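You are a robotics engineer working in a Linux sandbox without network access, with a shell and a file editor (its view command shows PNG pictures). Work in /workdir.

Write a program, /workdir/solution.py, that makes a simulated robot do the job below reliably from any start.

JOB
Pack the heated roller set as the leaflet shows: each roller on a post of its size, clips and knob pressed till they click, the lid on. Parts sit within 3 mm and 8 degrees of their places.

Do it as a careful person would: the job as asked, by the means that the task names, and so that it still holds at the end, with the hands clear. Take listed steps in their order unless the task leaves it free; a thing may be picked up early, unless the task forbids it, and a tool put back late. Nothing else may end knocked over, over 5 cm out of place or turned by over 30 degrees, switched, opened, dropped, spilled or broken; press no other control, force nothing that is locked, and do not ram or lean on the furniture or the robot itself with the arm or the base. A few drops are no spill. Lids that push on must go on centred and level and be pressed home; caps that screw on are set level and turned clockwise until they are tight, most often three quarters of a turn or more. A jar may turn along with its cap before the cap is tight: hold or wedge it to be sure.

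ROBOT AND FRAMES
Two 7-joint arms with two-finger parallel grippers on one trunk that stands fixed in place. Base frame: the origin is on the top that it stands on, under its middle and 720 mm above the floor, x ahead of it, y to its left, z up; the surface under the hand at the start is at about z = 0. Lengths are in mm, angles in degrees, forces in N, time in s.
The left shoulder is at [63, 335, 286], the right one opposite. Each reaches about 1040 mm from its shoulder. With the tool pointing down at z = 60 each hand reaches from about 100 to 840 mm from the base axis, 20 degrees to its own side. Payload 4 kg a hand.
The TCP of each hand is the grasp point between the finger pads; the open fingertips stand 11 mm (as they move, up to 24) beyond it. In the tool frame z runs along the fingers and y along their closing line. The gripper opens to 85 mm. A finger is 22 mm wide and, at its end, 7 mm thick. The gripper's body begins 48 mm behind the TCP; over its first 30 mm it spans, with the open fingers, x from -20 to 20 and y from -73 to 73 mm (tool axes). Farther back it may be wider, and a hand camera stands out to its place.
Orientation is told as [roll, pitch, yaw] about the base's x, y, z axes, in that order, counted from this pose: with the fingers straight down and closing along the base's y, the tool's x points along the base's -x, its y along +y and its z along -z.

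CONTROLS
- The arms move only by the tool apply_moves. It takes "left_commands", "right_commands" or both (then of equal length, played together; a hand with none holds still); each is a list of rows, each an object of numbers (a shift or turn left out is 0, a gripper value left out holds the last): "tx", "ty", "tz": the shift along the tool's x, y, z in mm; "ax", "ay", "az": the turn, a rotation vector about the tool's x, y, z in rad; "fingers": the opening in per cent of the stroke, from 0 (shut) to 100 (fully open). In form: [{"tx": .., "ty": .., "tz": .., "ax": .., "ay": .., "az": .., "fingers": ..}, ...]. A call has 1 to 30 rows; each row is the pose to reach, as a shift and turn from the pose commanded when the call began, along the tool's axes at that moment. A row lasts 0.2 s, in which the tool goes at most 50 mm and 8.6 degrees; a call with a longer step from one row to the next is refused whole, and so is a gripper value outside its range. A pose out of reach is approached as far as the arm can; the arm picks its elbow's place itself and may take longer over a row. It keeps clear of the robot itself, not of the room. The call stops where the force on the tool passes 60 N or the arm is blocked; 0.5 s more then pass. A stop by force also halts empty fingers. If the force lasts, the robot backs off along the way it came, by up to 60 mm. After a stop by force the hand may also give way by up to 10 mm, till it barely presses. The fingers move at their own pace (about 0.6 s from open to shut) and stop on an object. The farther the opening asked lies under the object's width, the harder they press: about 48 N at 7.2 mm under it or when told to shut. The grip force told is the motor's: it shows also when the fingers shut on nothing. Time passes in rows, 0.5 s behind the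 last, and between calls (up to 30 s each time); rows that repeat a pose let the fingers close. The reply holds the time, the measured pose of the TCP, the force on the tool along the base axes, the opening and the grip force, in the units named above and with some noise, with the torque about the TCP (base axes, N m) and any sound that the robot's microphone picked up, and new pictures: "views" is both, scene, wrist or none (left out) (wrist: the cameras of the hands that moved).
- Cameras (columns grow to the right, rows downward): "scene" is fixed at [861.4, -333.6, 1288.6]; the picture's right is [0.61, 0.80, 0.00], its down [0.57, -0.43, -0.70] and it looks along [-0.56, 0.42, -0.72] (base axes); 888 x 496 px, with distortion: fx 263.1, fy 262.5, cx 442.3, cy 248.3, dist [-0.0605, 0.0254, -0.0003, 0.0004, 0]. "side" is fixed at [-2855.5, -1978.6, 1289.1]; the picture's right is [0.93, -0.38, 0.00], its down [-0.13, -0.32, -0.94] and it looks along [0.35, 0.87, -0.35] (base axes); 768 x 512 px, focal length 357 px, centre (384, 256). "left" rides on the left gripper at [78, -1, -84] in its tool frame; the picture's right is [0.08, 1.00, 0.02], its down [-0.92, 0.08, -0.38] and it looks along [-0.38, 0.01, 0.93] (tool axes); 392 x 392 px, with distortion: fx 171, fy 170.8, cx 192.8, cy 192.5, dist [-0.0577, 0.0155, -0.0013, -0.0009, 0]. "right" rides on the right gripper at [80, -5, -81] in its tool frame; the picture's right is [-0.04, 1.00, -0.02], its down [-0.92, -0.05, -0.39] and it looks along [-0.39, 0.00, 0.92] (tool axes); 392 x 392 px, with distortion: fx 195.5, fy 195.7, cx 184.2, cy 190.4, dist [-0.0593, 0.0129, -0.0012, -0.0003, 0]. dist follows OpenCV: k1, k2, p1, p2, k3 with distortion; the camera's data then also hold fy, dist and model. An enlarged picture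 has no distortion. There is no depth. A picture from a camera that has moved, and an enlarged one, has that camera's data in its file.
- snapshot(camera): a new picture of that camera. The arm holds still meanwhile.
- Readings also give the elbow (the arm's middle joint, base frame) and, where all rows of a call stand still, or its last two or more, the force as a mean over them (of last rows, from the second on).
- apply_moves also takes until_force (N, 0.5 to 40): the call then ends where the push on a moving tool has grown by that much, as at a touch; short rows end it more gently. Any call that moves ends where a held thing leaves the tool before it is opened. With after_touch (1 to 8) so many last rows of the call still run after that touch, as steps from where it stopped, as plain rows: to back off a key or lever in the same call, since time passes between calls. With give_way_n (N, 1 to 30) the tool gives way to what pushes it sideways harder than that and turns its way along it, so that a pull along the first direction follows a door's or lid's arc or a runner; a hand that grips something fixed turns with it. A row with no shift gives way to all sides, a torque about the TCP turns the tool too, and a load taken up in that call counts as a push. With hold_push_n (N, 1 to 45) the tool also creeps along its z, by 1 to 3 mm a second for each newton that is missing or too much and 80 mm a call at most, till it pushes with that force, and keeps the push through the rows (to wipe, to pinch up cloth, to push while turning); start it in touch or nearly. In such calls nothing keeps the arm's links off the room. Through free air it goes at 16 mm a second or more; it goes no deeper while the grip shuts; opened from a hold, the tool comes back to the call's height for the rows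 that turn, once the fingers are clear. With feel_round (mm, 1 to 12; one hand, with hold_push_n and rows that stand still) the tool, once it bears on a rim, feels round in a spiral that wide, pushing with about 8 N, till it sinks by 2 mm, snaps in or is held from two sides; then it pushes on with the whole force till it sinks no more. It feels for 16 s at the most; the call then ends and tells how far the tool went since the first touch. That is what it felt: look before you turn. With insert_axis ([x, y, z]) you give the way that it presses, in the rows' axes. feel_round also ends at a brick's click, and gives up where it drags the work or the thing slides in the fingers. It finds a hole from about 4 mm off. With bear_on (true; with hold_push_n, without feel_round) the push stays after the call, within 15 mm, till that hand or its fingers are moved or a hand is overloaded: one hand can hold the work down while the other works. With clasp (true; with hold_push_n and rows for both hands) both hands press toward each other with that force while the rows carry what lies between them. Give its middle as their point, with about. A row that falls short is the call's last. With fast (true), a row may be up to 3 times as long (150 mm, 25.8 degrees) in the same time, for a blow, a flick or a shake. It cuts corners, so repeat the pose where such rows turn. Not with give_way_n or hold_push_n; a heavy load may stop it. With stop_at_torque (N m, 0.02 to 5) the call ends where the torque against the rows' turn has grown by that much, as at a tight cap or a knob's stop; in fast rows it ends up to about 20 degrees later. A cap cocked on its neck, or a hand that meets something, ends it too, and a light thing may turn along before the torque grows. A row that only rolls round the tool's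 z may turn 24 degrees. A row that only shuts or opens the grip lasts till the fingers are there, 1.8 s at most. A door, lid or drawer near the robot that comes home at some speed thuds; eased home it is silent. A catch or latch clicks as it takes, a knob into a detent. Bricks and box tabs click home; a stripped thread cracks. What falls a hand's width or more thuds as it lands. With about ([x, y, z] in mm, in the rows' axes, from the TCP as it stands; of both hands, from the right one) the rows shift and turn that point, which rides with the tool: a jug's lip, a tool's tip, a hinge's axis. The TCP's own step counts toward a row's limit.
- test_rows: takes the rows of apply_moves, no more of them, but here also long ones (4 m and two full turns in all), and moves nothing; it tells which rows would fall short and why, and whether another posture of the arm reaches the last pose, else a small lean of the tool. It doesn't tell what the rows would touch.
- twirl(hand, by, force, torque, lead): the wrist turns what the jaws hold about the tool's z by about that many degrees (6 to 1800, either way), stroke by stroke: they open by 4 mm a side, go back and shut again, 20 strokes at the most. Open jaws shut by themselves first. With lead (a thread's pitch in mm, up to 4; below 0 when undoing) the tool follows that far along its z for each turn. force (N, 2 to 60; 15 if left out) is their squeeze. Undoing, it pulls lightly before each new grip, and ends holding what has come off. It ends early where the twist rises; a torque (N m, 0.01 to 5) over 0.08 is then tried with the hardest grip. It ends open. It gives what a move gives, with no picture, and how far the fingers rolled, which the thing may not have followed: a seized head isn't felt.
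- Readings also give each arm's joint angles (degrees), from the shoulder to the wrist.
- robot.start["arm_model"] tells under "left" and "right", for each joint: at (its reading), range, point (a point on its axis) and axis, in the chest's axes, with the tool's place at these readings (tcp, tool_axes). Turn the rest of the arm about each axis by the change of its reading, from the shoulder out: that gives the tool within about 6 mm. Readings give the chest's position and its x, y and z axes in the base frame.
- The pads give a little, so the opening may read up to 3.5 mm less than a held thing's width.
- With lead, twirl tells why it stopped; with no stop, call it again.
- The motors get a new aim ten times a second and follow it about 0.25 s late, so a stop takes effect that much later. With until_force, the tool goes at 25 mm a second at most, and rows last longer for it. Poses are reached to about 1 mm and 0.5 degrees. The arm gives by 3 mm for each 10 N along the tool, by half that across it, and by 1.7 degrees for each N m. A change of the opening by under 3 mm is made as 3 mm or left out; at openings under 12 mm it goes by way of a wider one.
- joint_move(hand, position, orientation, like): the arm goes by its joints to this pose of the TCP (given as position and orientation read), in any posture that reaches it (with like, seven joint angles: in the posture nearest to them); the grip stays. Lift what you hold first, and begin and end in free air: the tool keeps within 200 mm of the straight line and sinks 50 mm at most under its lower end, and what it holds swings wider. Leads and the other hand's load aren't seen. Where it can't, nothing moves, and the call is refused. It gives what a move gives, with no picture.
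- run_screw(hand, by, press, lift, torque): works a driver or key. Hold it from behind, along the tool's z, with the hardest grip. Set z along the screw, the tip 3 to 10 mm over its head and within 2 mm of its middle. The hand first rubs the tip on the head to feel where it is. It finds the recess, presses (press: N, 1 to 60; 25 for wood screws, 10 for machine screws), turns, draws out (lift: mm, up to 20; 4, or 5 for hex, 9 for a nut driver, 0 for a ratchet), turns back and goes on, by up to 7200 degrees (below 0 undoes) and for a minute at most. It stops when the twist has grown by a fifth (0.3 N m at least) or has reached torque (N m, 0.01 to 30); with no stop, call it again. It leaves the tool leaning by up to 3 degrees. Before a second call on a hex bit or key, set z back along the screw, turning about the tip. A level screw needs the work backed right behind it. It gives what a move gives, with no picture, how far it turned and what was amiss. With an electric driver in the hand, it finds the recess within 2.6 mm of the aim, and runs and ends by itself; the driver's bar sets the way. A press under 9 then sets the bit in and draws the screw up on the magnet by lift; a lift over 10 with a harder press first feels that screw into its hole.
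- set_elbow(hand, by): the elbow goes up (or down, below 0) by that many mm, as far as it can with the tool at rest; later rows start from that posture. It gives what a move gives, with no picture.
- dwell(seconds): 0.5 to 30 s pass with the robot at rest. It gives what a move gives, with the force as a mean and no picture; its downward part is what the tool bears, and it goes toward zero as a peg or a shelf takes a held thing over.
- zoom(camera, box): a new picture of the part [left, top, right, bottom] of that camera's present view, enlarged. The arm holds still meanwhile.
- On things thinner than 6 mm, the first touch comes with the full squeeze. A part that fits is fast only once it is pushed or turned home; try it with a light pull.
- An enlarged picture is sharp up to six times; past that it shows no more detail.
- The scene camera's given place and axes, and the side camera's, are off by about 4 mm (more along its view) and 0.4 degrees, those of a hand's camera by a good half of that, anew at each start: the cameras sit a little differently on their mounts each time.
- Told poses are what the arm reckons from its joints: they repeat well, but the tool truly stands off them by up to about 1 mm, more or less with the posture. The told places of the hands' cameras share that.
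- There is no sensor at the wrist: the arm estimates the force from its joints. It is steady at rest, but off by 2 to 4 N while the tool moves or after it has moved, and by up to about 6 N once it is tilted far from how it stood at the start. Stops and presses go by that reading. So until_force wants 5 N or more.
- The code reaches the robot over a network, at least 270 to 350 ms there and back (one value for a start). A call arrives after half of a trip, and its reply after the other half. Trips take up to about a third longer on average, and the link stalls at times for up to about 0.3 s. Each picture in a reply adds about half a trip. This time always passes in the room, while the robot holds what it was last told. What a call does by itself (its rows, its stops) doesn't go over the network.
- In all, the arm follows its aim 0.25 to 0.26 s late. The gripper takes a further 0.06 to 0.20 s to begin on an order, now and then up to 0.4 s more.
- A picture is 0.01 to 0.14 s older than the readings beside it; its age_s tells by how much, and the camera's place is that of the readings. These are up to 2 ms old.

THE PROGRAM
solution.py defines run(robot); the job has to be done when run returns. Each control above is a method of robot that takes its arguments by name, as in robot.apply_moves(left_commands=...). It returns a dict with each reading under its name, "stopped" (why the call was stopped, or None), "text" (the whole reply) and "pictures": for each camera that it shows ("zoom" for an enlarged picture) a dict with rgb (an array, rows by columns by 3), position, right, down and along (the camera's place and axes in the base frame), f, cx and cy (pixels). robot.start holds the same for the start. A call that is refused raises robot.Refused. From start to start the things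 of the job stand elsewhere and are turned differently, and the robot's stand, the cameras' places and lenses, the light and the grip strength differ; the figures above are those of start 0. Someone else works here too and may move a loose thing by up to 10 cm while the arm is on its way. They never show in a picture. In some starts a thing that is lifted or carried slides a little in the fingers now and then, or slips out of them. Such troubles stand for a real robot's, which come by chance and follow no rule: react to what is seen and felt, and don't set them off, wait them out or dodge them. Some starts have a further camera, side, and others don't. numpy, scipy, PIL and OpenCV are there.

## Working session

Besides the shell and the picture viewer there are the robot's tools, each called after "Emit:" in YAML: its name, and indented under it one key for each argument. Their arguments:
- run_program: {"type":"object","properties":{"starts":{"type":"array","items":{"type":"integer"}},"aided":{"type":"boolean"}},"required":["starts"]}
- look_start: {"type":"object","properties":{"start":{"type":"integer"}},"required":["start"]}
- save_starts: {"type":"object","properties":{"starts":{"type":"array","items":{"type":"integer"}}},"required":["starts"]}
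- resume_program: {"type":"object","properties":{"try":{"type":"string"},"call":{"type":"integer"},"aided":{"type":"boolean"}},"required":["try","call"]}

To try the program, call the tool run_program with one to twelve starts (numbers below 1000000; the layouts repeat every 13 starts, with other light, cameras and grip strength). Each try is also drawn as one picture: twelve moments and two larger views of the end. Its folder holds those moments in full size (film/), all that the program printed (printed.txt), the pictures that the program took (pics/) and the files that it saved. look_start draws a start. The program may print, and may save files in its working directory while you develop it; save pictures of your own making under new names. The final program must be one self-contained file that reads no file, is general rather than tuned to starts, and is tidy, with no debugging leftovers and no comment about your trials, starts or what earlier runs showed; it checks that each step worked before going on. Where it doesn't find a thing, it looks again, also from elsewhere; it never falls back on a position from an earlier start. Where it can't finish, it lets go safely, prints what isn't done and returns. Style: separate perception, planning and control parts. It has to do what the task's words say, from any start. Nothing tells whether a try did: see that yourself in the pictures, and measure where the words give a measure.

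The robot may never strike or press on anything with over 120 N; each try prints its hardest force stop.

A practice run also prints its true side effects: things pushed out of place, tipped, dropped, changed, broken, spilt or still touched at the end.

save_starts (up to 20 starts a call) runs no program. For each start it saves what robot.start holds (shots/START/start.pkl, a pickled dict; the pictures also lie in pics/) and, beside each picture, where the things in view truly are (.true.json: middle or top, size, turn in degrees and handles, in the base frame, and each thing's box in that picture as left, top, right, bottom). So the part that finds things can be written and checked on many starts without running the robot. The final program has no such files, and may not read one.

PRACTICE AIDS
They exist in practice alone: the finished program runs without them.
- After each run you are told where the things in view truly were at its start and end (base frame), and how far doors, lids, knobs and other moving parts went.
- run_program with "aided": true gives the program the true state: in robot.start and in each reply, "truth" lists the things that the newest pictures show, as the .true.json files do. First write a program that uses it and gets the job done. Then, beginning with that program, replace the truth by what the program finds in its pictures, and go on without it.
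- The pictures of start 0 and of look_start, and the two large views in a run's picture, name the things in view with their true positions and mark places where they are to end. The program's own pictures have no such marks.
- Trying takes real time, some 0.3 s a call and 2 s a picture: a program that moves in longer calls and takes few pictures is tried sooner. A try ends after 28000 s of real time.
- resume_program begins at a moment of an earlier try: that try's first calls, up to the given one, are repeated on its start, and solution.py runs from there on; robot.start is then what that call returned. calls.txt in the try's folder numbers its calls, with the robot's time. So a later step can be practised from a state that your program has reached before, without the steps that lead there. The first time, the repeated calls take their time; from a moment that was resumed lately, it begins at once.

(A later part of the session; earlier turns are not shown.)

```bash
cd /workdir/dev; cat src/3_parts.py
```

```text
# ---- the parts ----

SURVEY_RADIUS = 280     # how far from under the camera parts are looked for
TOLERANCE = 3.0         # how far from its place a packed part may sit


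def contour_probes(view, kind, pose):
    """Points within a part's silhouette, with weights that add up to 1, and just outside it, to -0.5."""
    n = 40
    points, ways = outline(view, [pose(p) for p in kind.pieces], n)
    outward = max(1.5, 1.3 * view.mm_per_pixel(pose.t)) * unit(np.cross(ways, points - view.camera.t))
    if kind.bore and pose.tilt < 45:
        inner = pose(lathe([((kind.bore + kind.half[0]) / 2, kind.top)], n))
    else:
        inner = 0.55 * points + 0.45 * pose.t
    rings = {0.65: points - outward, 0.35: inner, -0.5: points + 1.3 * outward}
    return np.vstack(list(rings.values())), np.concatenate([np.full(len(r), w / len(r)) for w, r in rings.items()])


def colour_share(view, part):
    """How much of what is in view of the part has its colour."""
    points, weights = contour_probes(view, part.kind, part.pose)
    points = points[(weights > 0) & ~view.lookup(view.hand_cover(), points, True).astype(bool)]
    image = view.likeness(part.kind.colour, view.mm_per_pixel(part.pose.t))
    return float(view.lookup(image, points).sum() / max(len(points), 20))


def fit_part(views, part, leeway, slack, masks=None, axes=np.eye(3)):
    """Draws a part that is placed to within slack onto its edges outside the masks. Gives it with the share that agree."""
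    hidden = {view: view.hand_cover() | (masks[i] if masks else False) for i, view in enumerate(views)}
    widest = max(2.0, slack / views[-1].mm_per_pixel(part.pose.t))
    pose, quality = fit_pose(views, lambda view, at: unhidden(view, part_edges(view, part.kind, at), hidden[view]),
                             part.pose, leeway, np.geomspace(widest, max(1.5, widest / 6), 4), 0.4, axes)
    return Part(part.kind, pose), quality


def match_blob(view, image, pixels, kinds, level, scale):
    """The part, resting on that level, that best explains these pixels, if any does; with its merit."""
    hull = cv2.convexHull(pixels.astype(np.int32))[:, 0]
    best = (0.0, None)
    for kind, rest in sorted(((k, r) for k in kinds for r in k.rests), key=lambda way: way[1] is not UPRIGHT):
        if rest is not UPRIGHT and best[0] > 2.6:
            break
        rim = view.on_level(hull, level + scale * kind.rest_height(rest))
        middle, reach = (rim.max(0) + rim.min(0)) / 2, np.minimum(np.ptp(rim, axis=0) / 2, 90)
        lying = abs(rest[2, 2]) < 0.5
        yaws = range(0, 360 if lying and not kind.bore else 180, 15 if lying or kind.jaws else 180)
        poses = [Pose(middle, turn(Z, a) @ rest, scale) for a in yaws]
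        pose, score = best_match(view, image, lambda at: contour_probes(view, kind, at), poses,
                                 lattice(steps(reach[0], 3), steps(reach[1], 3)))
        if score < 0.5:
            continue
        rise = 0.0 if kind is KNOB else 2.0     # the knob is too small for its size in a picture to tell its height
        part, quality = fit_part([view], Part(kind, pose), (3, 3, rise, 0, 0, 8 * (len(yaws) > 1)), 3.5)
        merit = score + 2 * quality + 0.25 * part.upright
        if kind.bore and part.upright:
            merit += agreement(view, circle_edge(part.pose(kind.top * Z), scale * kind.bore), 1.5) - 0.4
        if quality > 0.45 and (kind.bore or score + quality > 1.3) and merit > best[0]:
            best = (merit, part)
    return best


def find_parts(view, colour, level, scale, hidden):
    """The parts of this colour that rest on that level, outside the hidden pixels; the surest first."""
    kinds = [kind for kind in LEAFLET_ORDER if kind.colour == colour]
    coarseness = view.mm_per_pixel(view.on_level(view.size / 2, level)[0])
    image = view.likeness(colour, coarseness) * ~hidden
    least, found = 130 / coarseness ** 2, []
    waiting = [pixels for pixels in blobs(image > 0.5, least) if len(pixels) < (25 if CLIP in kinds else 150) * least]
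    for pixels in islice(waiting, 16):
        merit, part = match_blob(view, image, pixels, kinds, level, scale)
        if part:
            found.append((merit, part))
            image = image * ~view.cover(part.pieces, 1)
            remains = np.zeros(image.shape, bool)
            remains[pixels[:, 1], pixels[:, 0]] = True
            waiting += blobs(remains & (image > 0.5), 2 * least)
    return [part for _, part in sorted(found, key=lambda entry: -entry[0])]


def outside_work_area(view, layout):
    """The pixels that show the hand, the robot's stand, the leaflet or what lies beyond the mat."""
    pixels = lattice(np.arange(2, view.size[1], 4), np.arange(2, view.size[0], 4))[:, 1::-1]
    ground = view.on_level(pixels, table_level(layout))
    x, y, _ = layout.inverse(ground).T
    outside = (ground[:, 0] < STAND_REACH) | (x > np.where(y > LEAFLET_Y[0], LEAFLET_X, 260)) | (abs(y + 100) > 600)
    outside |= np.linalg.norm((ground - view.camera.t)[:, :2], axis=1) > 1.25 * SURVEY_RADIUS
    outside = outside.reshape(view.size[1] // 4, -1).astype(np.uint8)
    return (cv2.resize(outside, tuple(view.size), interpolation=cv2.INTER_NEAREST) > 0) | view.hand_cover()


def base_cover(view, base):
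    body = lattice(BODY_X, BODY_Y, (-BODY_HEIGHT, 0))
    rail = lattice((RAIL_X - 7, RAIL_X + 7), RAIL_Y, (0, BLOCK_HEIGHT))
    return view.cover([base(body), base(rail)] + post_pieces(base), 2)


def edge_search(view, kind, poses, shifts, blur):
    """For each pose, the shift that lays most of the part's edges on the picture's; the best first."""
    smooth = cv2.GaussianBlur(view.rgb, (0, 0), blur)
    slopes = np.stack(np.gradient(smooth, axis=(1, 0)), -1) * blur
    slopes = np.take_along_axis(slopes, np.linalg.norm(slopes, axis=3).argmax(2)[..., None, None], 2)[:, :, 0]
    hidden = view.hand_cover()
    slopes *= ~hidden[..., None] / (np.linalg.norm(slopes, axis=2, keepdims=True) + 4)
    found = []
    for pose in poses:
        points, ways = part_edges(view, kind, pose)
        along = unit(view.project(points + 0.1 * ways) - view.project(points))
        at = np.clip(np.rint(view.project(points + shifts[:, None])), 0, view.size - 1).astype(int)
        met = slopes[at[..., 1], at[..., 0]]
        scores = (abs(met[..., 0] * along[:, 1] - met[..., 1] * along[:, 0]) - abs((met * along).sum(2))).mean(1)
        found.append((scores.max(), pose.shifted(shifts[scores.argmax()])))
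    return [pose for _, pose in sorted(found, key=lambda entry: -entry[0])]


def find_held(view, part):
    """The part in the fingers, which may have slid or turned along the pads, and how well it fits."""
    axes, coarseness = view.tool.R, view.mm_per_pixel(part.pose.t)

    def fit(pose, looseness):
        leeway = (0.2 * looseness * coarseness, 0.3, 0.3 * looseness * coarseness, 0.2, 0.7 * looseness * coarseness, 0.3)
        return fit_part([view], Part(part.kind, pose), leeway, 1.0, axes=axes)

    def merit(found):
        change = part.pose.inverse @ found[0].pose
        return found[1] - min(0.15, 0.02 * (np.linalg.norm(change.t) + np.linalg.norm(change.rotation)))
    best = fit(part.pose, 1)
    for reach, step, freely in ((9, 0.5, False), (4, 0.6, True), (15, 1.3, True)):     # straight down is likeliest
        if best[1] > 0.78:
            break
        poses = [replace(part.pose, R=turn(axes[:, 1], a) @ part.pose.R) for a in steps(2 * reach * freely, 2.5 * step)]
        shifts = lattice(steps(reach * freely, step), (0,), steps(reach, step) + reach / 3)
        shifts = shifts @ axes.T if freely else -shifts
        guesses = edge_search(view, part.kind, poses, shifts, max(1.0, 0.4 * step / coarseness))
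        best = max([best] + [fit(guess, 8 if freely else 1) for guess in guesses[:3]], key=merit)
    return best


# ---- parts that have fallen, and may lie anywhere and any way ----

def patch_near(view, kind, place, hidden):
    """The mask of the patches of the kind's colour that a part at about this place can account for."""
    coarseness = view.mm_per_pixel(place)
    coloured = ((view.likeness(kind.colour, coarseness) > 0.5) & ~hidden).astype(np.uint8)
    coloured = cv2.morphologyEx(coloured, cv2.MORPH_OPEN, np.ones((int(0.12 * kind.radius / coarseness) | 1,) * 2))
    mask = np.zeros(hidden.shape, bool)
    for pixels in blobs(coloured, 0.08 * (kind.radius / coarseness) ** 2):
        near = np.linalg.norm(pixels.mean(0) - view.project(place)) * coarseness < kind.radius + 8
        if near and np.ptp(pixels, axis=0).max() * coarseness < 2.8 * kind.radius:
            mask[pixels[:, 1], pixels[:, 0]] = True
    return mask


def triangulate(views, masks):
    """The point nearest to the rays through the masks' middles."""
    rays = [unit(view.on_level(np.argwhere(mask).mean(0)[::-1], 0)[0] - view.camera.t) for view, mask in zip(views, masks)]
    across = [np.eye(3) - np.outer(ray, ray) for ray in rays]
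    return np.linalg.solve(sum(across), sum(a @ view.camera.t for a, view in zip(across, views)))


def overlap_with(views, masks, kind, others):
    """A function that tells how well a part at a pose covers the masks, where the others may hide some of it."""
    shrink, corners = 4, np.vstack(kind.pieces)
    cuts = np.cumsum([len(piece) for piece in kind.pieces])[:-1]
    patches = [mask[::shrink, ::shrink] for mask in masks]
    bare = [(~mask * np.where(view.cover(others) | view.hand_cover(), 0.15, 1.0))[::shrink, ::shrink]
            for view, mask in zip(views, masks)]

    def overlap(pose):
        shared = whole = 0.0
        for view, patch, cost in zip(views, patches, bare):
            drawn = np.zeros(patch.shape, np.uint8)
            for piece in np.split(np.rint(view.project(pose(corners)) * 8 / shrink).astype(np.int32), cuts):
                cv2.fillConvexPoly(drawn, cv2.convexHull(piece), 1, shift=3)
            shared += drawn[patch].sum()
            whole += patch.sum() + (drawn * cost).sum()
        return shared / whole
    return overlap


def right_way_up(views, part):
    """Settles what the outline of a round part leaves open: which of its ends is its top."""
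    pose = part.pose
    if part.kind.bore:
        wrong = pose.tilt > 90
    elif part.kind is KNOB:     # its socket is underneath
        view = max(views, key=lambda view: abs(unit(pose.inverse(view.camera.t))[2]))
        facing = np.sign(pose.inverse(view.camera.t)[2])
        middle, ring = (np.median(view.lookup(view.tints()[0], pose(lathe([(r, facing * KNOB.top)])))) for r in (1.5, 7))
        note('socket', ring - middle, facing)
        wrong = (ring - middle > 0.15) == (facing > 0)
    else:
        wrong = False
    return Part(part.kind, replace(pose, R=pose.R @ OVERTURNED)) if wrong else part


def fit_stray(views, kind, place, scale, hidden, others):
    """The part at about this place in any attitude, from several views of it; None if they show none."""
    for _ in range(2):
        masks = [patch_near(view, kind, place, mask) for view, mask in zip(views, hidden)]
        seen = [i for i, mask in enumerate(masks) if mask.any()]
        if len(seen) < 2:
            return None
        place = triangulate([views[i] for i in seen], [masks[i] for i in seen])
    overlap = overlap_with(views, masks, kind, others)
    attitudes = [turn(Z, yaw) @ turn(Y, tilt) @ turn(Z, spin)
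                 for tilt in range(0, 1 if kind is LID else 181 if kind is CLIP else 91, 30)
                 for yaw in range(0, 360, 30 if tilt % 180 else 360) for spin in range(0, 180, 30 if kind.jaws else 180)]
    strides, fits = np.vstack([np.zeros(6), np.diag([4.0, 4, 4, 14, 14, 14])]), []
    for guess in sorted((Pose(place, R, scale) for R in attitudes), key=overlap)[-(14 if kind is CLIP else 5):]:
        step = minimize(lambda d: -overlap(guess.nudged(d, np.eye(3))), np.zeros(6), method="Nelder-Mead",
                        options={"initial_simplex": strides, "maxfev": 130}).x
        part, quality = fit_part(views, Part(kind, guess.nudged(step, np.eye(3))), (1, 1, 1, 3, 3, 3), 2.0,
                                 [view.cover(others, 1) & ~mask for view, mask in zip(views, grown(masks))])
        fits.append((overlap(part.pose), quality, part))
    covered, quality, part = max(fits, key=lambda fit: fit[0] + 0.7 * fit[1])
    note('stray', kind.name, part.pose.t, part.pose.R[:, 2], covered, quality, truth=part)
    return right_way_up(views, part) if covered + 0.7 * quality > 0.85 else None


def grown(masks):
    return [cv2.dilate(mask.astype(np.uint8), np.ones((9, 9))) > 0 for mask in masks]


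# ---- packed parts, and all that is known ----

def fits_seat(part, seat):
    """Whether the part is centred on the seat, with no corner standing high."""
    high = (part.footprint[:, 2] - seat(part.kind.foot * Z)[2]).max()
    note('fits?', part.kind.name, part.pose.t - seat.t, part.pose.tilt, wrap(part.pose.yaw - seat.yaw, 180) * bool(part.kind.jaws), high)
    return apart(part.pose, seat) < TOLERANCE and high < TOLERANCE


def is_seated(view, kind, seat):
    """Whether the picture shows a part of this kind in that seat."""
    part, quality = fit_part([view], Part(kind, seat), (0.5, 0.5, 3) + (0.5 * (kind is LID),) * 3, 2.5)
    note('seated?', quality, colour_share(view, part))
    return quality > 0.45 and colour_share(view, part) > 0.3 and fits_seat(part, seat)


class Table:
    """What is known of the things on the table. It changes only by what pictures show."""

    def __init__(self, base):
        self.base = self.layout = base      # the layout stays where the base was first seen
        self.loose = []
        self.filled = []                    # the kinds and numbers of the filled seats
        self.phantoms = []                  # kinds and places that a closer look did not bear out

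    def seat(self, kind, index):
        return self.base @ SEATS[kind][index]

    def free_seats(self):
        """The kinds and numbers of the seats that are still to be filled, in the leaflet's order."""
        return [(kind, i) for kind in LEAFLET_ORDER for i in range(len(SEATS[kind])) if (kind, i) not in self.filled]

    def packed(self, base=Pose()):
        """The packed parts, on a base that stands there."""
        return [Part(kind, base @ SEATS[kind][i]) for kind, i in self.filled]

    def track_base(self, view, slack, in_front=()):
        """Draws the base onto the picture. Tells whether it was found within slack of its place."""
        pose, quality = fit_base(view, self.base, slack, self.packed(), in_front)
        note('base', pose.t - self.base.t, wrap(pose.yaw - self.base.yaw), quality)
        if quality > 0.5:
            self.base = pose
        return quality > 0.5

    def regain_base(self, view):
        """Finds the base again after it was moved. Tells whether that worked."""
        pose = find_base(view, self.base.t[2], self.base.s, self.packed())
        if pose:
            self.base = replace(pose, t=view.on_level(view.project(pose.t), self.base.t[2])[0])
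        return pose is not None

    def parts_in(self, view, colours):
        hidden = outside_work_area(view, self.layout) | base_cover(view, self.base)
        hidden |= view.cover([piece for part in self.packed(self.base) for piece in part.pieces], 2)
        parts, level = [], table_level(self.layout)
        for colour in colours:
            hidden |= view.cover([piece for part in parts for piece in part.pieces], 2)
            if colour == CLIP.colour:       # lit patches between the rollers' shadows would pass for clips
                shadows = [part.pose.t + lathe([(75, -30)], 16) for part in parts if part.kind.bore]
                parts += find_parts(view, colour, level, self.base.s, hidden | view.cover(shadows))
            else:
                parts += find_parts(view, colour, level, self.base.s, hidden)
        return parts

    def survey(self, view):
        """Renews the list of loose parts for the area under the camera."""
        def in_sight(part):
            return apart(part.pose, view.camera) < SURVEY_RADIUS and view.shows(view.project(part.pose.t), 8)
        seen = self.parts_in(view, dict.fromkeys(kind.colour for kind in LEAFLET_ORDER))
        parts = [part for part in seen if in_sight(part)] + [part for part in self.loose if not in_sight(part)]
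        lids = [part for part in parts + self.loose if part.kind is LID]      # there is only one
        self.loose = [part for part in parts if part.kind is not LID] + lids[:1]

    def doubted(self, kind, place):
        return any(other is kind and np.linalg.norm(where - place) < 8 for other, where in self.phantoms)

    def candidates(self, kind):
        return [part for part in self.loose if part.kind is kind and not self.doubted(kind, part.pose.t)]

    def accounted_for(self, view, kind):
        """The pixels in which the kind's colour is no sign of a part that is missing."""
        alike = [part for part in self.loose + self.packed(self.base) if part.kind.colour == kind.colour]
        return outside_work_area(view, self.layout) | view.cover([piece for part in alike for piece in part.pieces], 2)

    def sightings(self, view, kind):
        """Places where the picture shows a patch of the kind's colour that no known part explains; the nearest first."""
        level = self.base.t[2] + 60 * (kind is LID)
        coarseness = view.mm_per_pixel(view.on_level(view.size / 2, level)[0])
        coloured = (view.likeness(kind.colour, coarseness) > 0.5) & ~self.accounted_for(view, kind)
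        coloured = cv2.morphologyEx(coloured.astype(np.uint8), cv2.MORPH_OPEN, np.ones((3, 3)))
        area = (kind.radius / coarseness) ** 2
        places = [view.on_level(pixels.mean(0), level)[0] for pixels in blobs(coloured, 0.25 * area) if len(pixels) < 6 * area]
        places = sorted(places, key=lambda place: np.linalg.norm(place - view.camera.t))
        return [place for place in places if apart(Pose(place), view.camera) < SURVEY_RADIUS and not self.doubted(kind, place)]

    def standing_at(self, view, kind, place):
        """The part of this kind that a close picture shows upright on the mat at about this place, if any."""
        parts = [part for part in self.parts_in(view, [kind.colour]) if np.linalg.norm(part.pose.t - place) < 12]
        return next((part for part in parts if part.kind is kind and right_way_up([view], part).upright), None)

    def stray_at(self, views, kind, place):
        """The part of this kind that these pictures show at about this place in any attitude, if any."""
        others = post_pieces(self.base) + [piece for part in self.loose + self.packed(self.base) for piece in part.pieces]
        return fit_stray(views, kind, place, self.base.s, [self.accounted_for(view, kind) for view in views], others)
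```

```bash
cd /workdir/dev; cat src/4_plan.py src/5_arm.py
```

```text
# ======================================================================================
# Planning
# ======================================================================================

UPPER_ARM, FOREARM, WRIST_TO_TCP = 420.8, 314.4, 309.5
OPEN_BY, RELEASE_BY = 8.0, 5.0      # how much wider than the part the fingers stand to take it and to let go
AMPLE, LEAST_ROOM = 6.0, 0.5        # clearances: more is of no use, less is not tried
LEANS = (0, 8, -8, 16, -16, 24, -24, 32, -32)
TURNING_LEANS = (-45, 40, -53, -37, -27, 27)      # with these a part can be given up to a quarter turn
TURNING_RADIUS = 430        # nearer to the shoulder than this, the wrist has little room for such a turn


@dataclass(frozen=True, eq=False)
class Stance:
    """A tool pose with a level closing line: where the camera side heads, and how far the wrist leans that way."""
    t: np.ndarray
    head: float = 0.0
    lean: float = 0.0

    @property
    def pose(self):
        return Pose(self.t, turn(Z, self.head) @ turn(Y, self.lean) @ turn(X, 180))

    def shifted(self, by):
        return replace(self, t=self.t + by)

    def at_height(self, z):
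        return self.shifted((z - self.t[2]) * Z)

    def toward(self, other, share, shoulder):
        """That share of the way to the other stance, on an arc round the shoulder."""
        ends = [(np.hypot(*(s.t - shoulder)[:2]), heading(s.t - shoulder), s.t[2], s.head, s.lean) for s in (self, other)]
        radius, bearing, z, head, lean = np.array([1 - share, share]) @ ends
        return Stance(shoulder + radius * turn(Z, bearing) @ X, head, lean).at_height(z)


def bringing(point, place, head, lean=0.0):
    """The stance that brings a point of the tool frame to this place."""
    stance = Stance(np.zeros(3), head, lean)
    return stance.shifted(place - stance.pose(point))


# ---- reach ----

def posture(shoulder, stance):
    """The joint angles that reach this stance with the elbow up; the elbow's is 0 if it is too far."""
    R, side = stance.pose.R, np.sign(shoulder[1])
    to_wrist = stance.t - WRIST_TO_TCP * R[:, 2] - shoulder
    bend = np.arccos(np.clip((to_wrist @ to_wrist - UPPER_ARM ** 2 - FOREARM ** 2) / (2 * UPPER_ARM * FOREARM), -1, 1))
    lift = angle_between(to_wrist, Z) - heading((UPPER_ARM + FOREARM * np.cos(bend), FOREARM * np.sin(bend)))
    forearm = turn(Z, heading(to_wrist)) @ turn(Y, lift + np.degrees(bend))
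    wrist = forearm.T @ R @ turn(Z, 180)
    return np.array([-side * heading(to_wrist), lift, 0, np.degrees(bend), side * heading(wrist[:, 2]),
                     angle_between(wrist[:, 2], Z), side * heading((-wrist[2, 0], wrist[2, 1]))])


def in_reach(shoulder, stance):
    """Whether the arm takes this stance with room left in every joint."""
    if abs(stance.head - heading(stance.t - shoulder)) > 155:
        return False
    joints = abs(posture(shoulder, stance))
    return 25 < joints[3] < 142 and joints[4] < 100 and 12 < joints[5] < 112 and joints[6] < 160


# ---- room ----

@dataclass(frozen=True, eq=False)
class Block:
    """Something to keep clear of: a prism with rounded corners and no lower end. Its frame is at the middle of its top."""
    pose: Pose
    half: tuple
    radius: float = 0.0

    def distance(self, points):
        local = self.pose.inverse(points)
        q = abs(local[..., :2]) - self.half + self.radius
        aside = np.linalg.norm(np.maximum(q, 0), axis=-1) + np.minimum(q.max(-1), 0) - self.radius
        above = local[..., 2]
        return np.hypot(np.maximum(aside, 0), np.maximum(above, 0)) + np.minimum(np.maximum(aside, above), 0)


def box_block(frame, xs, ys, top, radius=0.0):
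    middle = frame((np.mean(xs), np.mean(ys), top))
    return Block(Pose(middle, turn(Z, frame.yaw)), (frame.s * np.ptp(xs) / 2, frame.s * np.ptp(ys) / 2), radius)


def part_blocks(part):
    (a, b), corners = part.kind.half, part.corners
    if part.pose.tilt < 3 and not part.kind.jaws:
        return [box_block(part.pose, (-a, a), (-b, b), part.kind.top, a)]
    middle, size, yaw = cv2.minAreaRect(corners[:, :2].astype(np.float32))
    block = Block(Pose(np.r_[middle, corners[:, 2].max()], turn(Z, yaw)), (size[0] / 2, size[1] / 2))
    return [block, box_block(part.pose, (-a, a), (-b, b), LID_ROOF)] if part.kind is LID else [block]


def ridge_block(layout, knob, hanging_clip=None):
    """The low ridge that the clips come on. It runs along the mat, nearly in line with the knob, and ends short of it."""
    x, y, _ = layout.inverse(knob.t)
    xs = layout.inverse(hanging_clip.t)[0] + np.array([-3, 3]) if hanging_clip else (x - 11, x + 11)
    return box_block(layout, xs, (y + 21, y + 215), RIDGE_HEIGHT - BODY_HEIGHT)


def base_blocks(base):
    posts = [Block(Pose(base(seat.t * (1, 1, 0) + POST_HEIGHT * Z)), (kind.bore,) * 2, kind.bore)
             for kind in POST_ROWS for seat in SEATS[kind]]
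    a, b = np.add(PLATE_HALF, RIM_WIDTH)
    return posts + [box_block(base, BODY_X, BODY_Y, 0), box_block(base, (-a, a), (-b, b), RIM_HEIGHT),
                    box_block(base, (RAIL_X - 7, RAIL_X + 7), RAIL_Y, BLOCK_HEIGHT)]


def fingertip_blocks(stance, gap):
    """These stand for the unseen thing that the fingertips met in this stance."""
    tips = stance.pose(lattice((0,), (-gap / 2 - 3.5, gap / 2 + 3.5), (fingertip(gap),)))
    return [Block(Pose(tip, turn(Z, stance.head)), (8, 3)) for tip in tips]


def room_blocks(layout, parts):
    """The table, the leaflet and the robot's stand. They leave room for these parts, which may lie off the mat."""
    level, foot = -BODY_HEIGHT, LEAFLET_X
    for x, _, z in (layout.inverse(part.corners).T for part in parts):
        level = min(level, z.min() + 3)
        foot = np.clip(max(x - LEAFLET_SLOPE * (z + BODY_HEIGHT)), foot, LEAFLET_X + 15)
    top = np.array([foot + LEAFLET_SLOPE * LEAFLET_HEIGHT, np.mean(LEAFLET_Y), LEAFLET_HEIGHT - BODY_HEIGHT])
    return [box_block(layout, (-2000, 2000), (-2000, 2000), level),
            Block(layout @ Pose(top, swing(Z, LEAFLET_SLOPE * Z - X)), (1.2 * LEAFLET_HEIGHT, np.ptp(LEAFLET_Y) / 2)),
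            box_block(Pose(), (-200, STAND_REACH - 15), (-390, 390), 400)]


@lru_cache(maxsize=None)
def hand_points(gap):
    """Points on the hand at this opening, dense on the fingers."""
    points = []
    for box in hand_boxes(gap):
        spacing = 5.5 if max(box[2]) > -30 else 14.0
        grid = lattice(*(np.linspace(*span, int(np.ptp(span) / spacing) + 2) for span in box))
        points.append(grid[((grid == grid.min(0)) | (grid == grid.max(0)))[:, :2].any(1) | (grid[:, 2] == max(box[2]))])
    return np.vstack(points)


def room_round(points, blocks, ample=AMPLE):
    """The points' least distance from the blocks, up to ample."""
    room = ample
    for block in blocks:
        low = points[points[:, 2] < block.pose.t[2] + ample]
        if len(low):
            room = min(room, block.distance(low).min())
    return room


def blocks_near(blocks, place, reach=190):
    return [block for block in blocks if block.distance(place * (1, 1, 0)) < reach]


def best_stance(shoulder, stances, gap, blocks):
    """Of these stances the one in reach with most room and least contortion, and its merit."""
    best = (-np.inf, None)
    for stance in stances:
        if in_reach(shoulder, stance) and in_reach(shoulder, stance.shifted(90 * Z)):
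            points = stance.pose(hand_points(round(gap)))
            floor = points[:, 2].min()
            under = room_round(points, [b for b in blocks if b.pose.t[2] < floor], 2.0)
            beside = room_round(points, [b for b in blocks if b.pose.t[2] >= floor])
            merit = beside + under - 0.06 * abs(stance.lean) - 0.012 * abs(stance.head)
            if min(under, beside) >= LEAST_ROOM and merit > best[0]:
                best = (merit, stance)
    return best


# ---- grasps ----

@dataclass(frozen=True, eq=False)
class Grasp:
    stance: Stance
    width: float
    merit: float


def repeats(head, period=180):
    """The headings within about half a turn to either side that differ from this one by whole periods."""
    return [h for h in wrap(head, period) + steps(360, period) if abs(h) < 215]


def jaw_heads(part):
    """For each way in which the fingers can shut on the part, the hand's headings for it."""
    R, kind = part.pose.R, part.kind
    if kind.jaws:
        axes = kind.jaws if part.upright or kind is LID else (*kind.jaws, Z)
        steepest = max(0.4, min(abs(R[2] @ axis) for axis in axes))
        return [repeats(heading(R @ axis) + 90) for axis in axes if abs(R[2] @ axis) <= steepest]
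    if abs(R[2, 2]) > 0.99:
        return [steps(200, 10)]
    return [repeats(heading(R[:, 2]) + across) for across in ((0, 90) if abs(R[2, 2]) < 0.2 else (0,))]


def pinches(part, head):
    """Where the fingertips may end up between the jaws; each place with its handicap."""
    kind, along = part.kind, turn(Z, head) @ X
    if part.upright:
        return [(2.0 * rank, part.pose((kind.top - depth) * Z)) for rank, depth in enumerate(kind.depths)]
    half = kind.half[0] if kind.bore else np.ptp(part.corners[:, 2]) / 2
    by_flat_faces = kind.jaws or abs(part.pose.R[:, 2] @ along) < 0.2
    depths = [half - 2.5, half - 5, 0.25 * half] + [7 - half] * bool(by_flat_faces and half > 9)
    aside = min(14, 0.3 * np.ptp(part.corners @ along))
    return [(rank + 2.5 * abs(side), part.pose.t + side * aside * along - depth * Z)
            for side in (0, 1, -1) for rank, depth in enumerate(depths)]


def holds(part):
    """The ways to hold the part, the best first: each a handicap, a pinch, and headings that make no difference to it."""
    found = []
    for way, heads in enumerate(jaw_heads(part)):
        for alike in [heads] if part.upright or len(heads) > 4 else [[head] for head in heads]:
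            found += [(2.0 * way + handicap, pinch, alike) for handicap, pinch in pinches(part, alike[0])]
    return sorted(found, key=lambda hold: hold[0])


def grasp_width(part, head, pinch):
    corners = part.corners
    return np.ptp(corners[corners[:, 2] > pinch[2]] @ turn(Z, head) @ Y)


def grasp_stance(part, head, lean, pinch):
    """The stance that shuts the fingers on the part from its top down to the pinch."""
    tip, depth = fingertip(grasp_width(part, head, pinch)), part.top - pinch[2]
    across = turn(Z, head) @ Y
    pinch = pinch + across * (across @ (part.pose.t - pinch))
    if part.upright:
        return bringing((tip - depth / 2) * Z, pinch + depth / 2 * Z, head, lean)
    return bringing(np.array([PAD_HALF_WIDTH * np.clip(lean / 35, -1, 1), 0, tip]), pinch, head, lean)


def squared_up(held):
    """The part, given in the tool frame, as the pads centre and align it."""
    R = held.pose.R
    axis = R[:, np.argmax(abs(R[1]))] if held.kind.jaws else R[:, 2]
    aligned = axis * ((0, 1, 0) if held.kind.jaws or abs(axis[1]) > 0.7 else (1, 0, 1))
    return Part(held.kind, Pose(held.pose.t * (1, 0, 1), swing(axis, aligned) @ R, held.pose.s))


class Spot(Pose):
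    """A place on the mat. It does not matter which way a part faces that stands there."""


def placing_stances(held, goal):
    """The stances that set a part, given in the tool frame, down at the goal."""
    up = held.pose.R @ goal.R[2]
    if held.kind.bore and up[2] > 0:        # a roller's ends are alike
        up = -up
    lean = heading((-up[2], -up[0]))
    if abs(up[1]) > 0.7 or abs(lean) > 70:
        return []
    hanging = Stance(np.zeros(3), 0, lean).pose @ held.pose
    if 45 < goal.tilt < 135:
        heads = repeats(heading(goal.R[:, 2]) - heading(hanging.R[:, 2]), 180 if held.kind.bore else 360)
    elif held.kind.jaws and not isinstance(goal, Spot):
        heads = repeats(goal.yaw - hanging.yaw)
    else:
        heads = steps(200, 10)
    return [bringing(held.pose.t, goal.t, head, lean) for head in heads]


def grasp_planner(shoulder, part, blocks):
    """A function that gives the best grasp of the part with which it can be set down at a goal, if there is one."""
    here, ways = blocks_near(blocks, part.pose.t), holds(part)

    @lru_cache(maxsize=None)
    def taking(lean, way):
        handicap, pinch, heads = ways[way]
        width = grasp_width(part, heads[0], pinch)
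        merit, stance = best_stance(shoulder, [grasp_stance(part, h, lean, pinch) for h in heads], width + OPEN_BY, here)
        return stance and Grasp(stance, width, merit - handicap)

    def plan(goal):
        there, best, to_beat = blocks_near(blocks, goal.t), None, -np.inf
        for lean, way in product(TURNING_LEANS if 45 < abs(part.pose.tilt - goal.tilt) else LEANS, range(len(ways))):
            at_most = AMPLE + 2 - 0.06 * abs(lean)
            grasp = 2 * at_most - ways[way][0] > to_beat + 1.5 and taking(lean, way)
            if grasp and grasp.merit + at_most > to_beat + 0.5:
                held = squared_up(Part(part.kind, grasp.stance.pose.inverse @ part.pose))
                merit = grasp.merit + best_stance(shoulder, placing_stances(held, goal), grasp.width + RELEASE_BY, there)[0]
                if merit > to_beat:
                    best, to_beat = replace(grasp, merit=merit), merit
        return best
    return plan


def overhang(stance, held=None):
    """How far the hand and what it holds reach under the TCP."""
    points = np.vstack([hand_points(15)] + ([held.corners, held.footprint] if held else []))
    return -(points @ stance.pose.R[2]).min()


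def widest_opening(stance, width, blocks):
    """How wide the fingers can stand in this stance, so that the camera sees a part of that width between them."""
    gaps = [min(STROKE, width + more) for more in (35, 20)]
    return next((gap for gap in gaps if room_round(stance.pose(hand_points(round(gap))), blocks) > 3), width + OPEN_BY)


def free_places(shoulder, layout, part, blocks, shun=None):
    """Places on the arm's side of the mat with room for the part, and well off the shunned pose; the best first."""
    level, (a, b) = table_level(layout), part.kind.half
    footprint = lattice(np.linspace(-a, a, int(a / 5) + 2), np.linspace(-b, b, int(b / 5) + 2), (2,)) @ layout.R.T
    blocks = [block for block in blocks if block.pose.t[2] > level + 2]

    def merit(place):
        room = room_round(place + footprint, blocks, 20 if part.kind is LID else 60)
        off = min(np.hypot(*(place + footprint - shun.t)[:, :2].T).min(), 90) if shun else 0
        cramped = 0 if part.upright else np.clip(TURNING_RADIUS - np.hypot(*(place - shoulder)[:2]), 0, 150)
        return 3 * room + off - 2 * cramped - 0.2 * np.linalg.norm(place - part.pose.t) - 1000 * (room < 8)
    ys = np.arange(MAT_Y[0], MAT_Y[1] if part.kind.bore else BODY_Y[0], 20)
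    places, chosen = layout(lattice(np.arange(*MAT_X, 20), ys, (-BODY_HEIGHT,))), []
    for place in sorted(places[abs(places[:, 1] - shoulder[1]) < 500], key=merit, reverse=True):
        if len(chosen) < 7 and merit(place) > -500 and all(np.linalg.norm(place - other) > 55 for other in chosen):
            chosen.append(place)
    return chosen


def rests_at(place, part, layout, righted):
    """How the part may rest at this place of the mat: much as it does now, or a quarter turn nearer to upright."""
    kind, scale, up = part.kind, part.pose.s, part.pose.R[2]
    if kind is LID:
        return [Pose(place - scale * kind.foot * Z, layout.R, scale)]
    if part.upright or righted:
        R = kind.rests[int(part.pose.tilt > 135 and not kind.bore)]
    else:
        sides = [X, -X, Y, -Y] if kind.jaws else [unit(up * (1, 1, 0))]
        R = swing(max([Z, -Z] + sides, key=up.dot), Z)
    yaws = (0,) if abs(R[2, 2]) > 0.7 else (90, 0, 45, 135, -90, 180, -135, -45)[:4 if kind.bore else 8]
    return [Spot(place + scale * kind.rest_height(R) * Z, turn(Z, layout.yaw + yaw - heading(R[:, 2])) @ R, scale)
            for yaw in yaws]


def plan_spot(shoulder, layout, part, blocks, shun=None):
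    """A spot on the mat to which the part can be brought, where it stands or can be righted next; None if there is none."""
    plan, places = grasp_planner(shoulder, part, blocks), free_places(shoulder, layout, part, blocks, shun)
    for righted, place in product((True,) if part.upright else (True, False), places):
        for spot in filter(plan, rests_at(place, part, layout, righted)):
            moved = Part(part.kind, spot)
            if moved.upright or any(map(grasp_planner(shoulder, moved, blocks), rests_at(place, moved, layout, True))):
                return spot
    return None


# ======================================================================================
# Control
# ======================================================================================

TOUCH = 8.0         # the push that counts as a touch


class Setback(Exception):
    """A step did not work out; the job looks at the table again and goes on from what it sees."""


class Arm:
    """One arm with its gripper and its camera."""

    def __init__(self, robot, name):
        self.robot, self.name, self.reply = robot, name, robot.start
        self.side = 1 if name == "left" else -1
        chest = np.array(robot.start["chest position"])
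        self.shoulder = chest + robot.start["arm_model"][name]["point"][1]
        self.rest = Stance(np.array([330.0, self.side * 480, 300]))
        self.lens = robot.start["pictures"].get(name) or robot.snapshot(camera=name)["pictures"][name]
        self.mount = Mount(self.pose.inverse @ camera_pose(self.lens))
        self.aim = self.pose        # the pose last commanded, which rows count from
        self.free_push = 0.0        # what the push read when the hand last hung free
        self.clicks = 0             # how often it heard a part click home, less how often one came off

    # ---- readings ----

    def reading(self, what):
        return np.array(self.reply[f"{self.name}_{what}"], float)

    @property
    def pose(self):
        turned = Rotation.from_euler("xyz", self.reading("orientation"), degrees=True).as_matrix()
        return Pose(self.reading("position"), turned @ TOOL_DOWN)

    @property
    def stance(self):
        pose = self.pose
        bearing = heading(pose.t - self.shoulder)
        head = bearing + wrap(pose.yaw + 180 - bearing)
        fingers = turn(Z, -head) @ pose.R[:, 2]
        return Stance(pose.t, head, heading((-fingers[2], -fingers[0])))

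    @property
    def gap(self):
        return float(self.reading("finger_gap"))

    @property
    def push(self):
        return self.reading("contact_force")[2] - self.free_push

    @property
    def gripping(self):
        return self.reading("grasp_force") > 6 and self.gap > 3

    # ---- pictures ----

    def eye_at(self, place, head=0.0):
        """The stance that puts the camera at this place, leaning as little as the arm allows."""
        stances = [bringing(self.mount.told.t, place + out * X, head, lean)
                   for out in (0, 30, 60, 90, 120) for lean in (0, 8, 16)]
        return next((stance for stance in stances if in_reach(self.shoulder, stance)), stances[0])

    def snapshot(self):
        return View(self.robot.snapshot(camera=self.name)["pictures"][self.name], self.mount, self.gap)

    def zoom(self, points, margin):
        """An enlarged picture that holds these points with a margin (mm) round them."""
        camera = self.pose @ self.mount.told
        right, down, along = camera.R.T
        view = View({**self.lens, "position": camera.t, "right": right, "down": down, "along": along},
                    self.mount, self.gap)
        pixels, full = view.project(points), view.size.min()
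        side = np.clip(np.ptp(pixels, axis=0).max() + 2 * margin / view.mm_per_pixel(points.mean(0)), full / 6, full)
        corner = np.clip((pixels.min(0) + pixels.max(0) - side) / 2, 0, view.size - side)
        reply = self.robot.zoom(camera=self.name, box=[float(v) for v in np.r_[corner, corner + side]])
        return View(reply["pictures"]["zoom"], self.mount, self.gap)

    # ---- moves ----

    def send(self, poses, gap=None, **options):
        """Plays rows, each a pose relative to the aim. Gives why the call was stopped, if it was."""
        rows = [dict(zip(("tx", "ty", "tz", "ax", "ay", "az"), np.r_[step.t, np.radians(step.rotation)].tolist()))
                for step in poses]
        if gap is not None:
            rows = [{**row, "fingers": float(np.clip(100 * gap / STROKE, 0, 100))} for row in rows]
        self.reply = self.robot.apply_moves(**{f"{self.name}_commands": rows}, **options)
        heard = str(self.reply.get("heard"))
        self.clicks += heard.count("snap") + heard.count("click") - heard.count("pop")
        self.aim = self.aim @ poses[-1]
        off = self.aim.inverse @ self.pose
        if not self.reply["stopped"] and np.linalg.norm(off.t) < 2 and np.linalg.norm(off.rotation) < 1.5:
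            self.aim = self.aim.nudged(0.25 * np.r_[off.t, off.rotation], self.aim.R)
        elif self.reply["stopped"] or self.push < TOUCH:
            self.aim = self.pose
        return self.reply["stopped"]

    def follow(self, path, gap=None, **options):
        """Runs through these stances, one a row. Gives why it was stopped, if it was."""
        for first in range(0, len(path), 30):
            stopped = self.send([self.aim.inverse @ stance.pose for stance in path[first:first + 30]], gap, **options)
            if stopped:
                return stopped
            if "out of reach" in self.reply["text"]:
                raise Setback(f"the {self.name} hand fell short of its aim")
        return None

    def path(self, legs):
        """The rows to each (goal, pace) in turn, at most pace mm long."""
        at, path = self.stance, []
        for goal, pace in legs:
            turning = np.hypot(goal.head - at.head, goal.lean - at.lean)
            rows = int(max(np.linalg.norm(goal.t - at.t) / pace, turning / 7.5)) + 1
            path += [at.toward(goal, (i + 1) / rows, self.shoulder) for i in range(rows)]
            at = goal
        return path

    def move(self, *waypoints, gap=None, pace=32.0):
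        """Goes through free air by way of the waypoints."""
        for goals in (waypoints, waypoints[-1:]):
            stopped = self.follow(self.path([(goal, pace) for goal in goals]), gap)
            if stopped or np.linalg.norm(self.reading("contact_force")) > 15:
                raise Setback(stopped or f"the {self.name} hand met something")
            if np.linalg.norm(self.pose.t - waypoints[-1].t) < 3:
                self.free_push = self.reading("contact_force")[2]
                return
        raise Setback(f"the {self.name} hand did not arrive")

    def feel_down(self, legs, force=TOUCH):
        """Goes along the (goal, pace) legs till the push grows by force. Gives how far above the end it stopped."""
        self.follow(self.path(legs), until_force=force)
        note('felt', self.pose.t - legs[-1][0].t, self.reading('contact_force'))
        return self.pose.t[2] - legs[-1][0].t[2]

    def press(self, force, rows, **options):
        """Pushes straight down with that force for so many rows. The push stays. Gives why it was stopped, if it was."""
        return self.send([Pose()] * rows, hold_push_n=force, insert_axis=(-self.pose.R[2]).tolist(), **options)

    def ease_off(self):
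        """Draws back till the hand no longer pushes down."""
        for _ in range(6):
            if self.push < 4:
                break
            self.send([Pose(share * 0.4 * self.push * self.pose.R[2]) for share in (0.5, 1)])
            note('ease', self.push, self.pose.t)
            self.aim = self.pose

    def grip(self, gap):
        self.send([Pose()], gap)

    def unfold(self, stance):
        """Goes to the stance by the joints, into the posture with the elbow up."""
        angles = Rotation.from_matrix(stance.pose.R @ TOOL_DOWN).as_euler("xyz", degrees=True)
        self.reply = self.robot.joint_move(hand=self.name, position=stance.t.tolist(), orientation=angles.tolist(),
                                           like=posture(self.shoulder, stance).tolist())
        self.aim = self.pose if self.reply["stopped"] else stance.pose

    def keep_posture(self):
        """Rows let the posture drift toward the joints' ends; this takes it back. The hand has to be high up."""
        if abs(self.reading("joint angles") - posture(self.shoulder, self.stance)).max() > 20:
            note('drift', self.reading("joint angles"))
            with suppress(self.robot.Refused):
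                self.unfold(self.stance)
```

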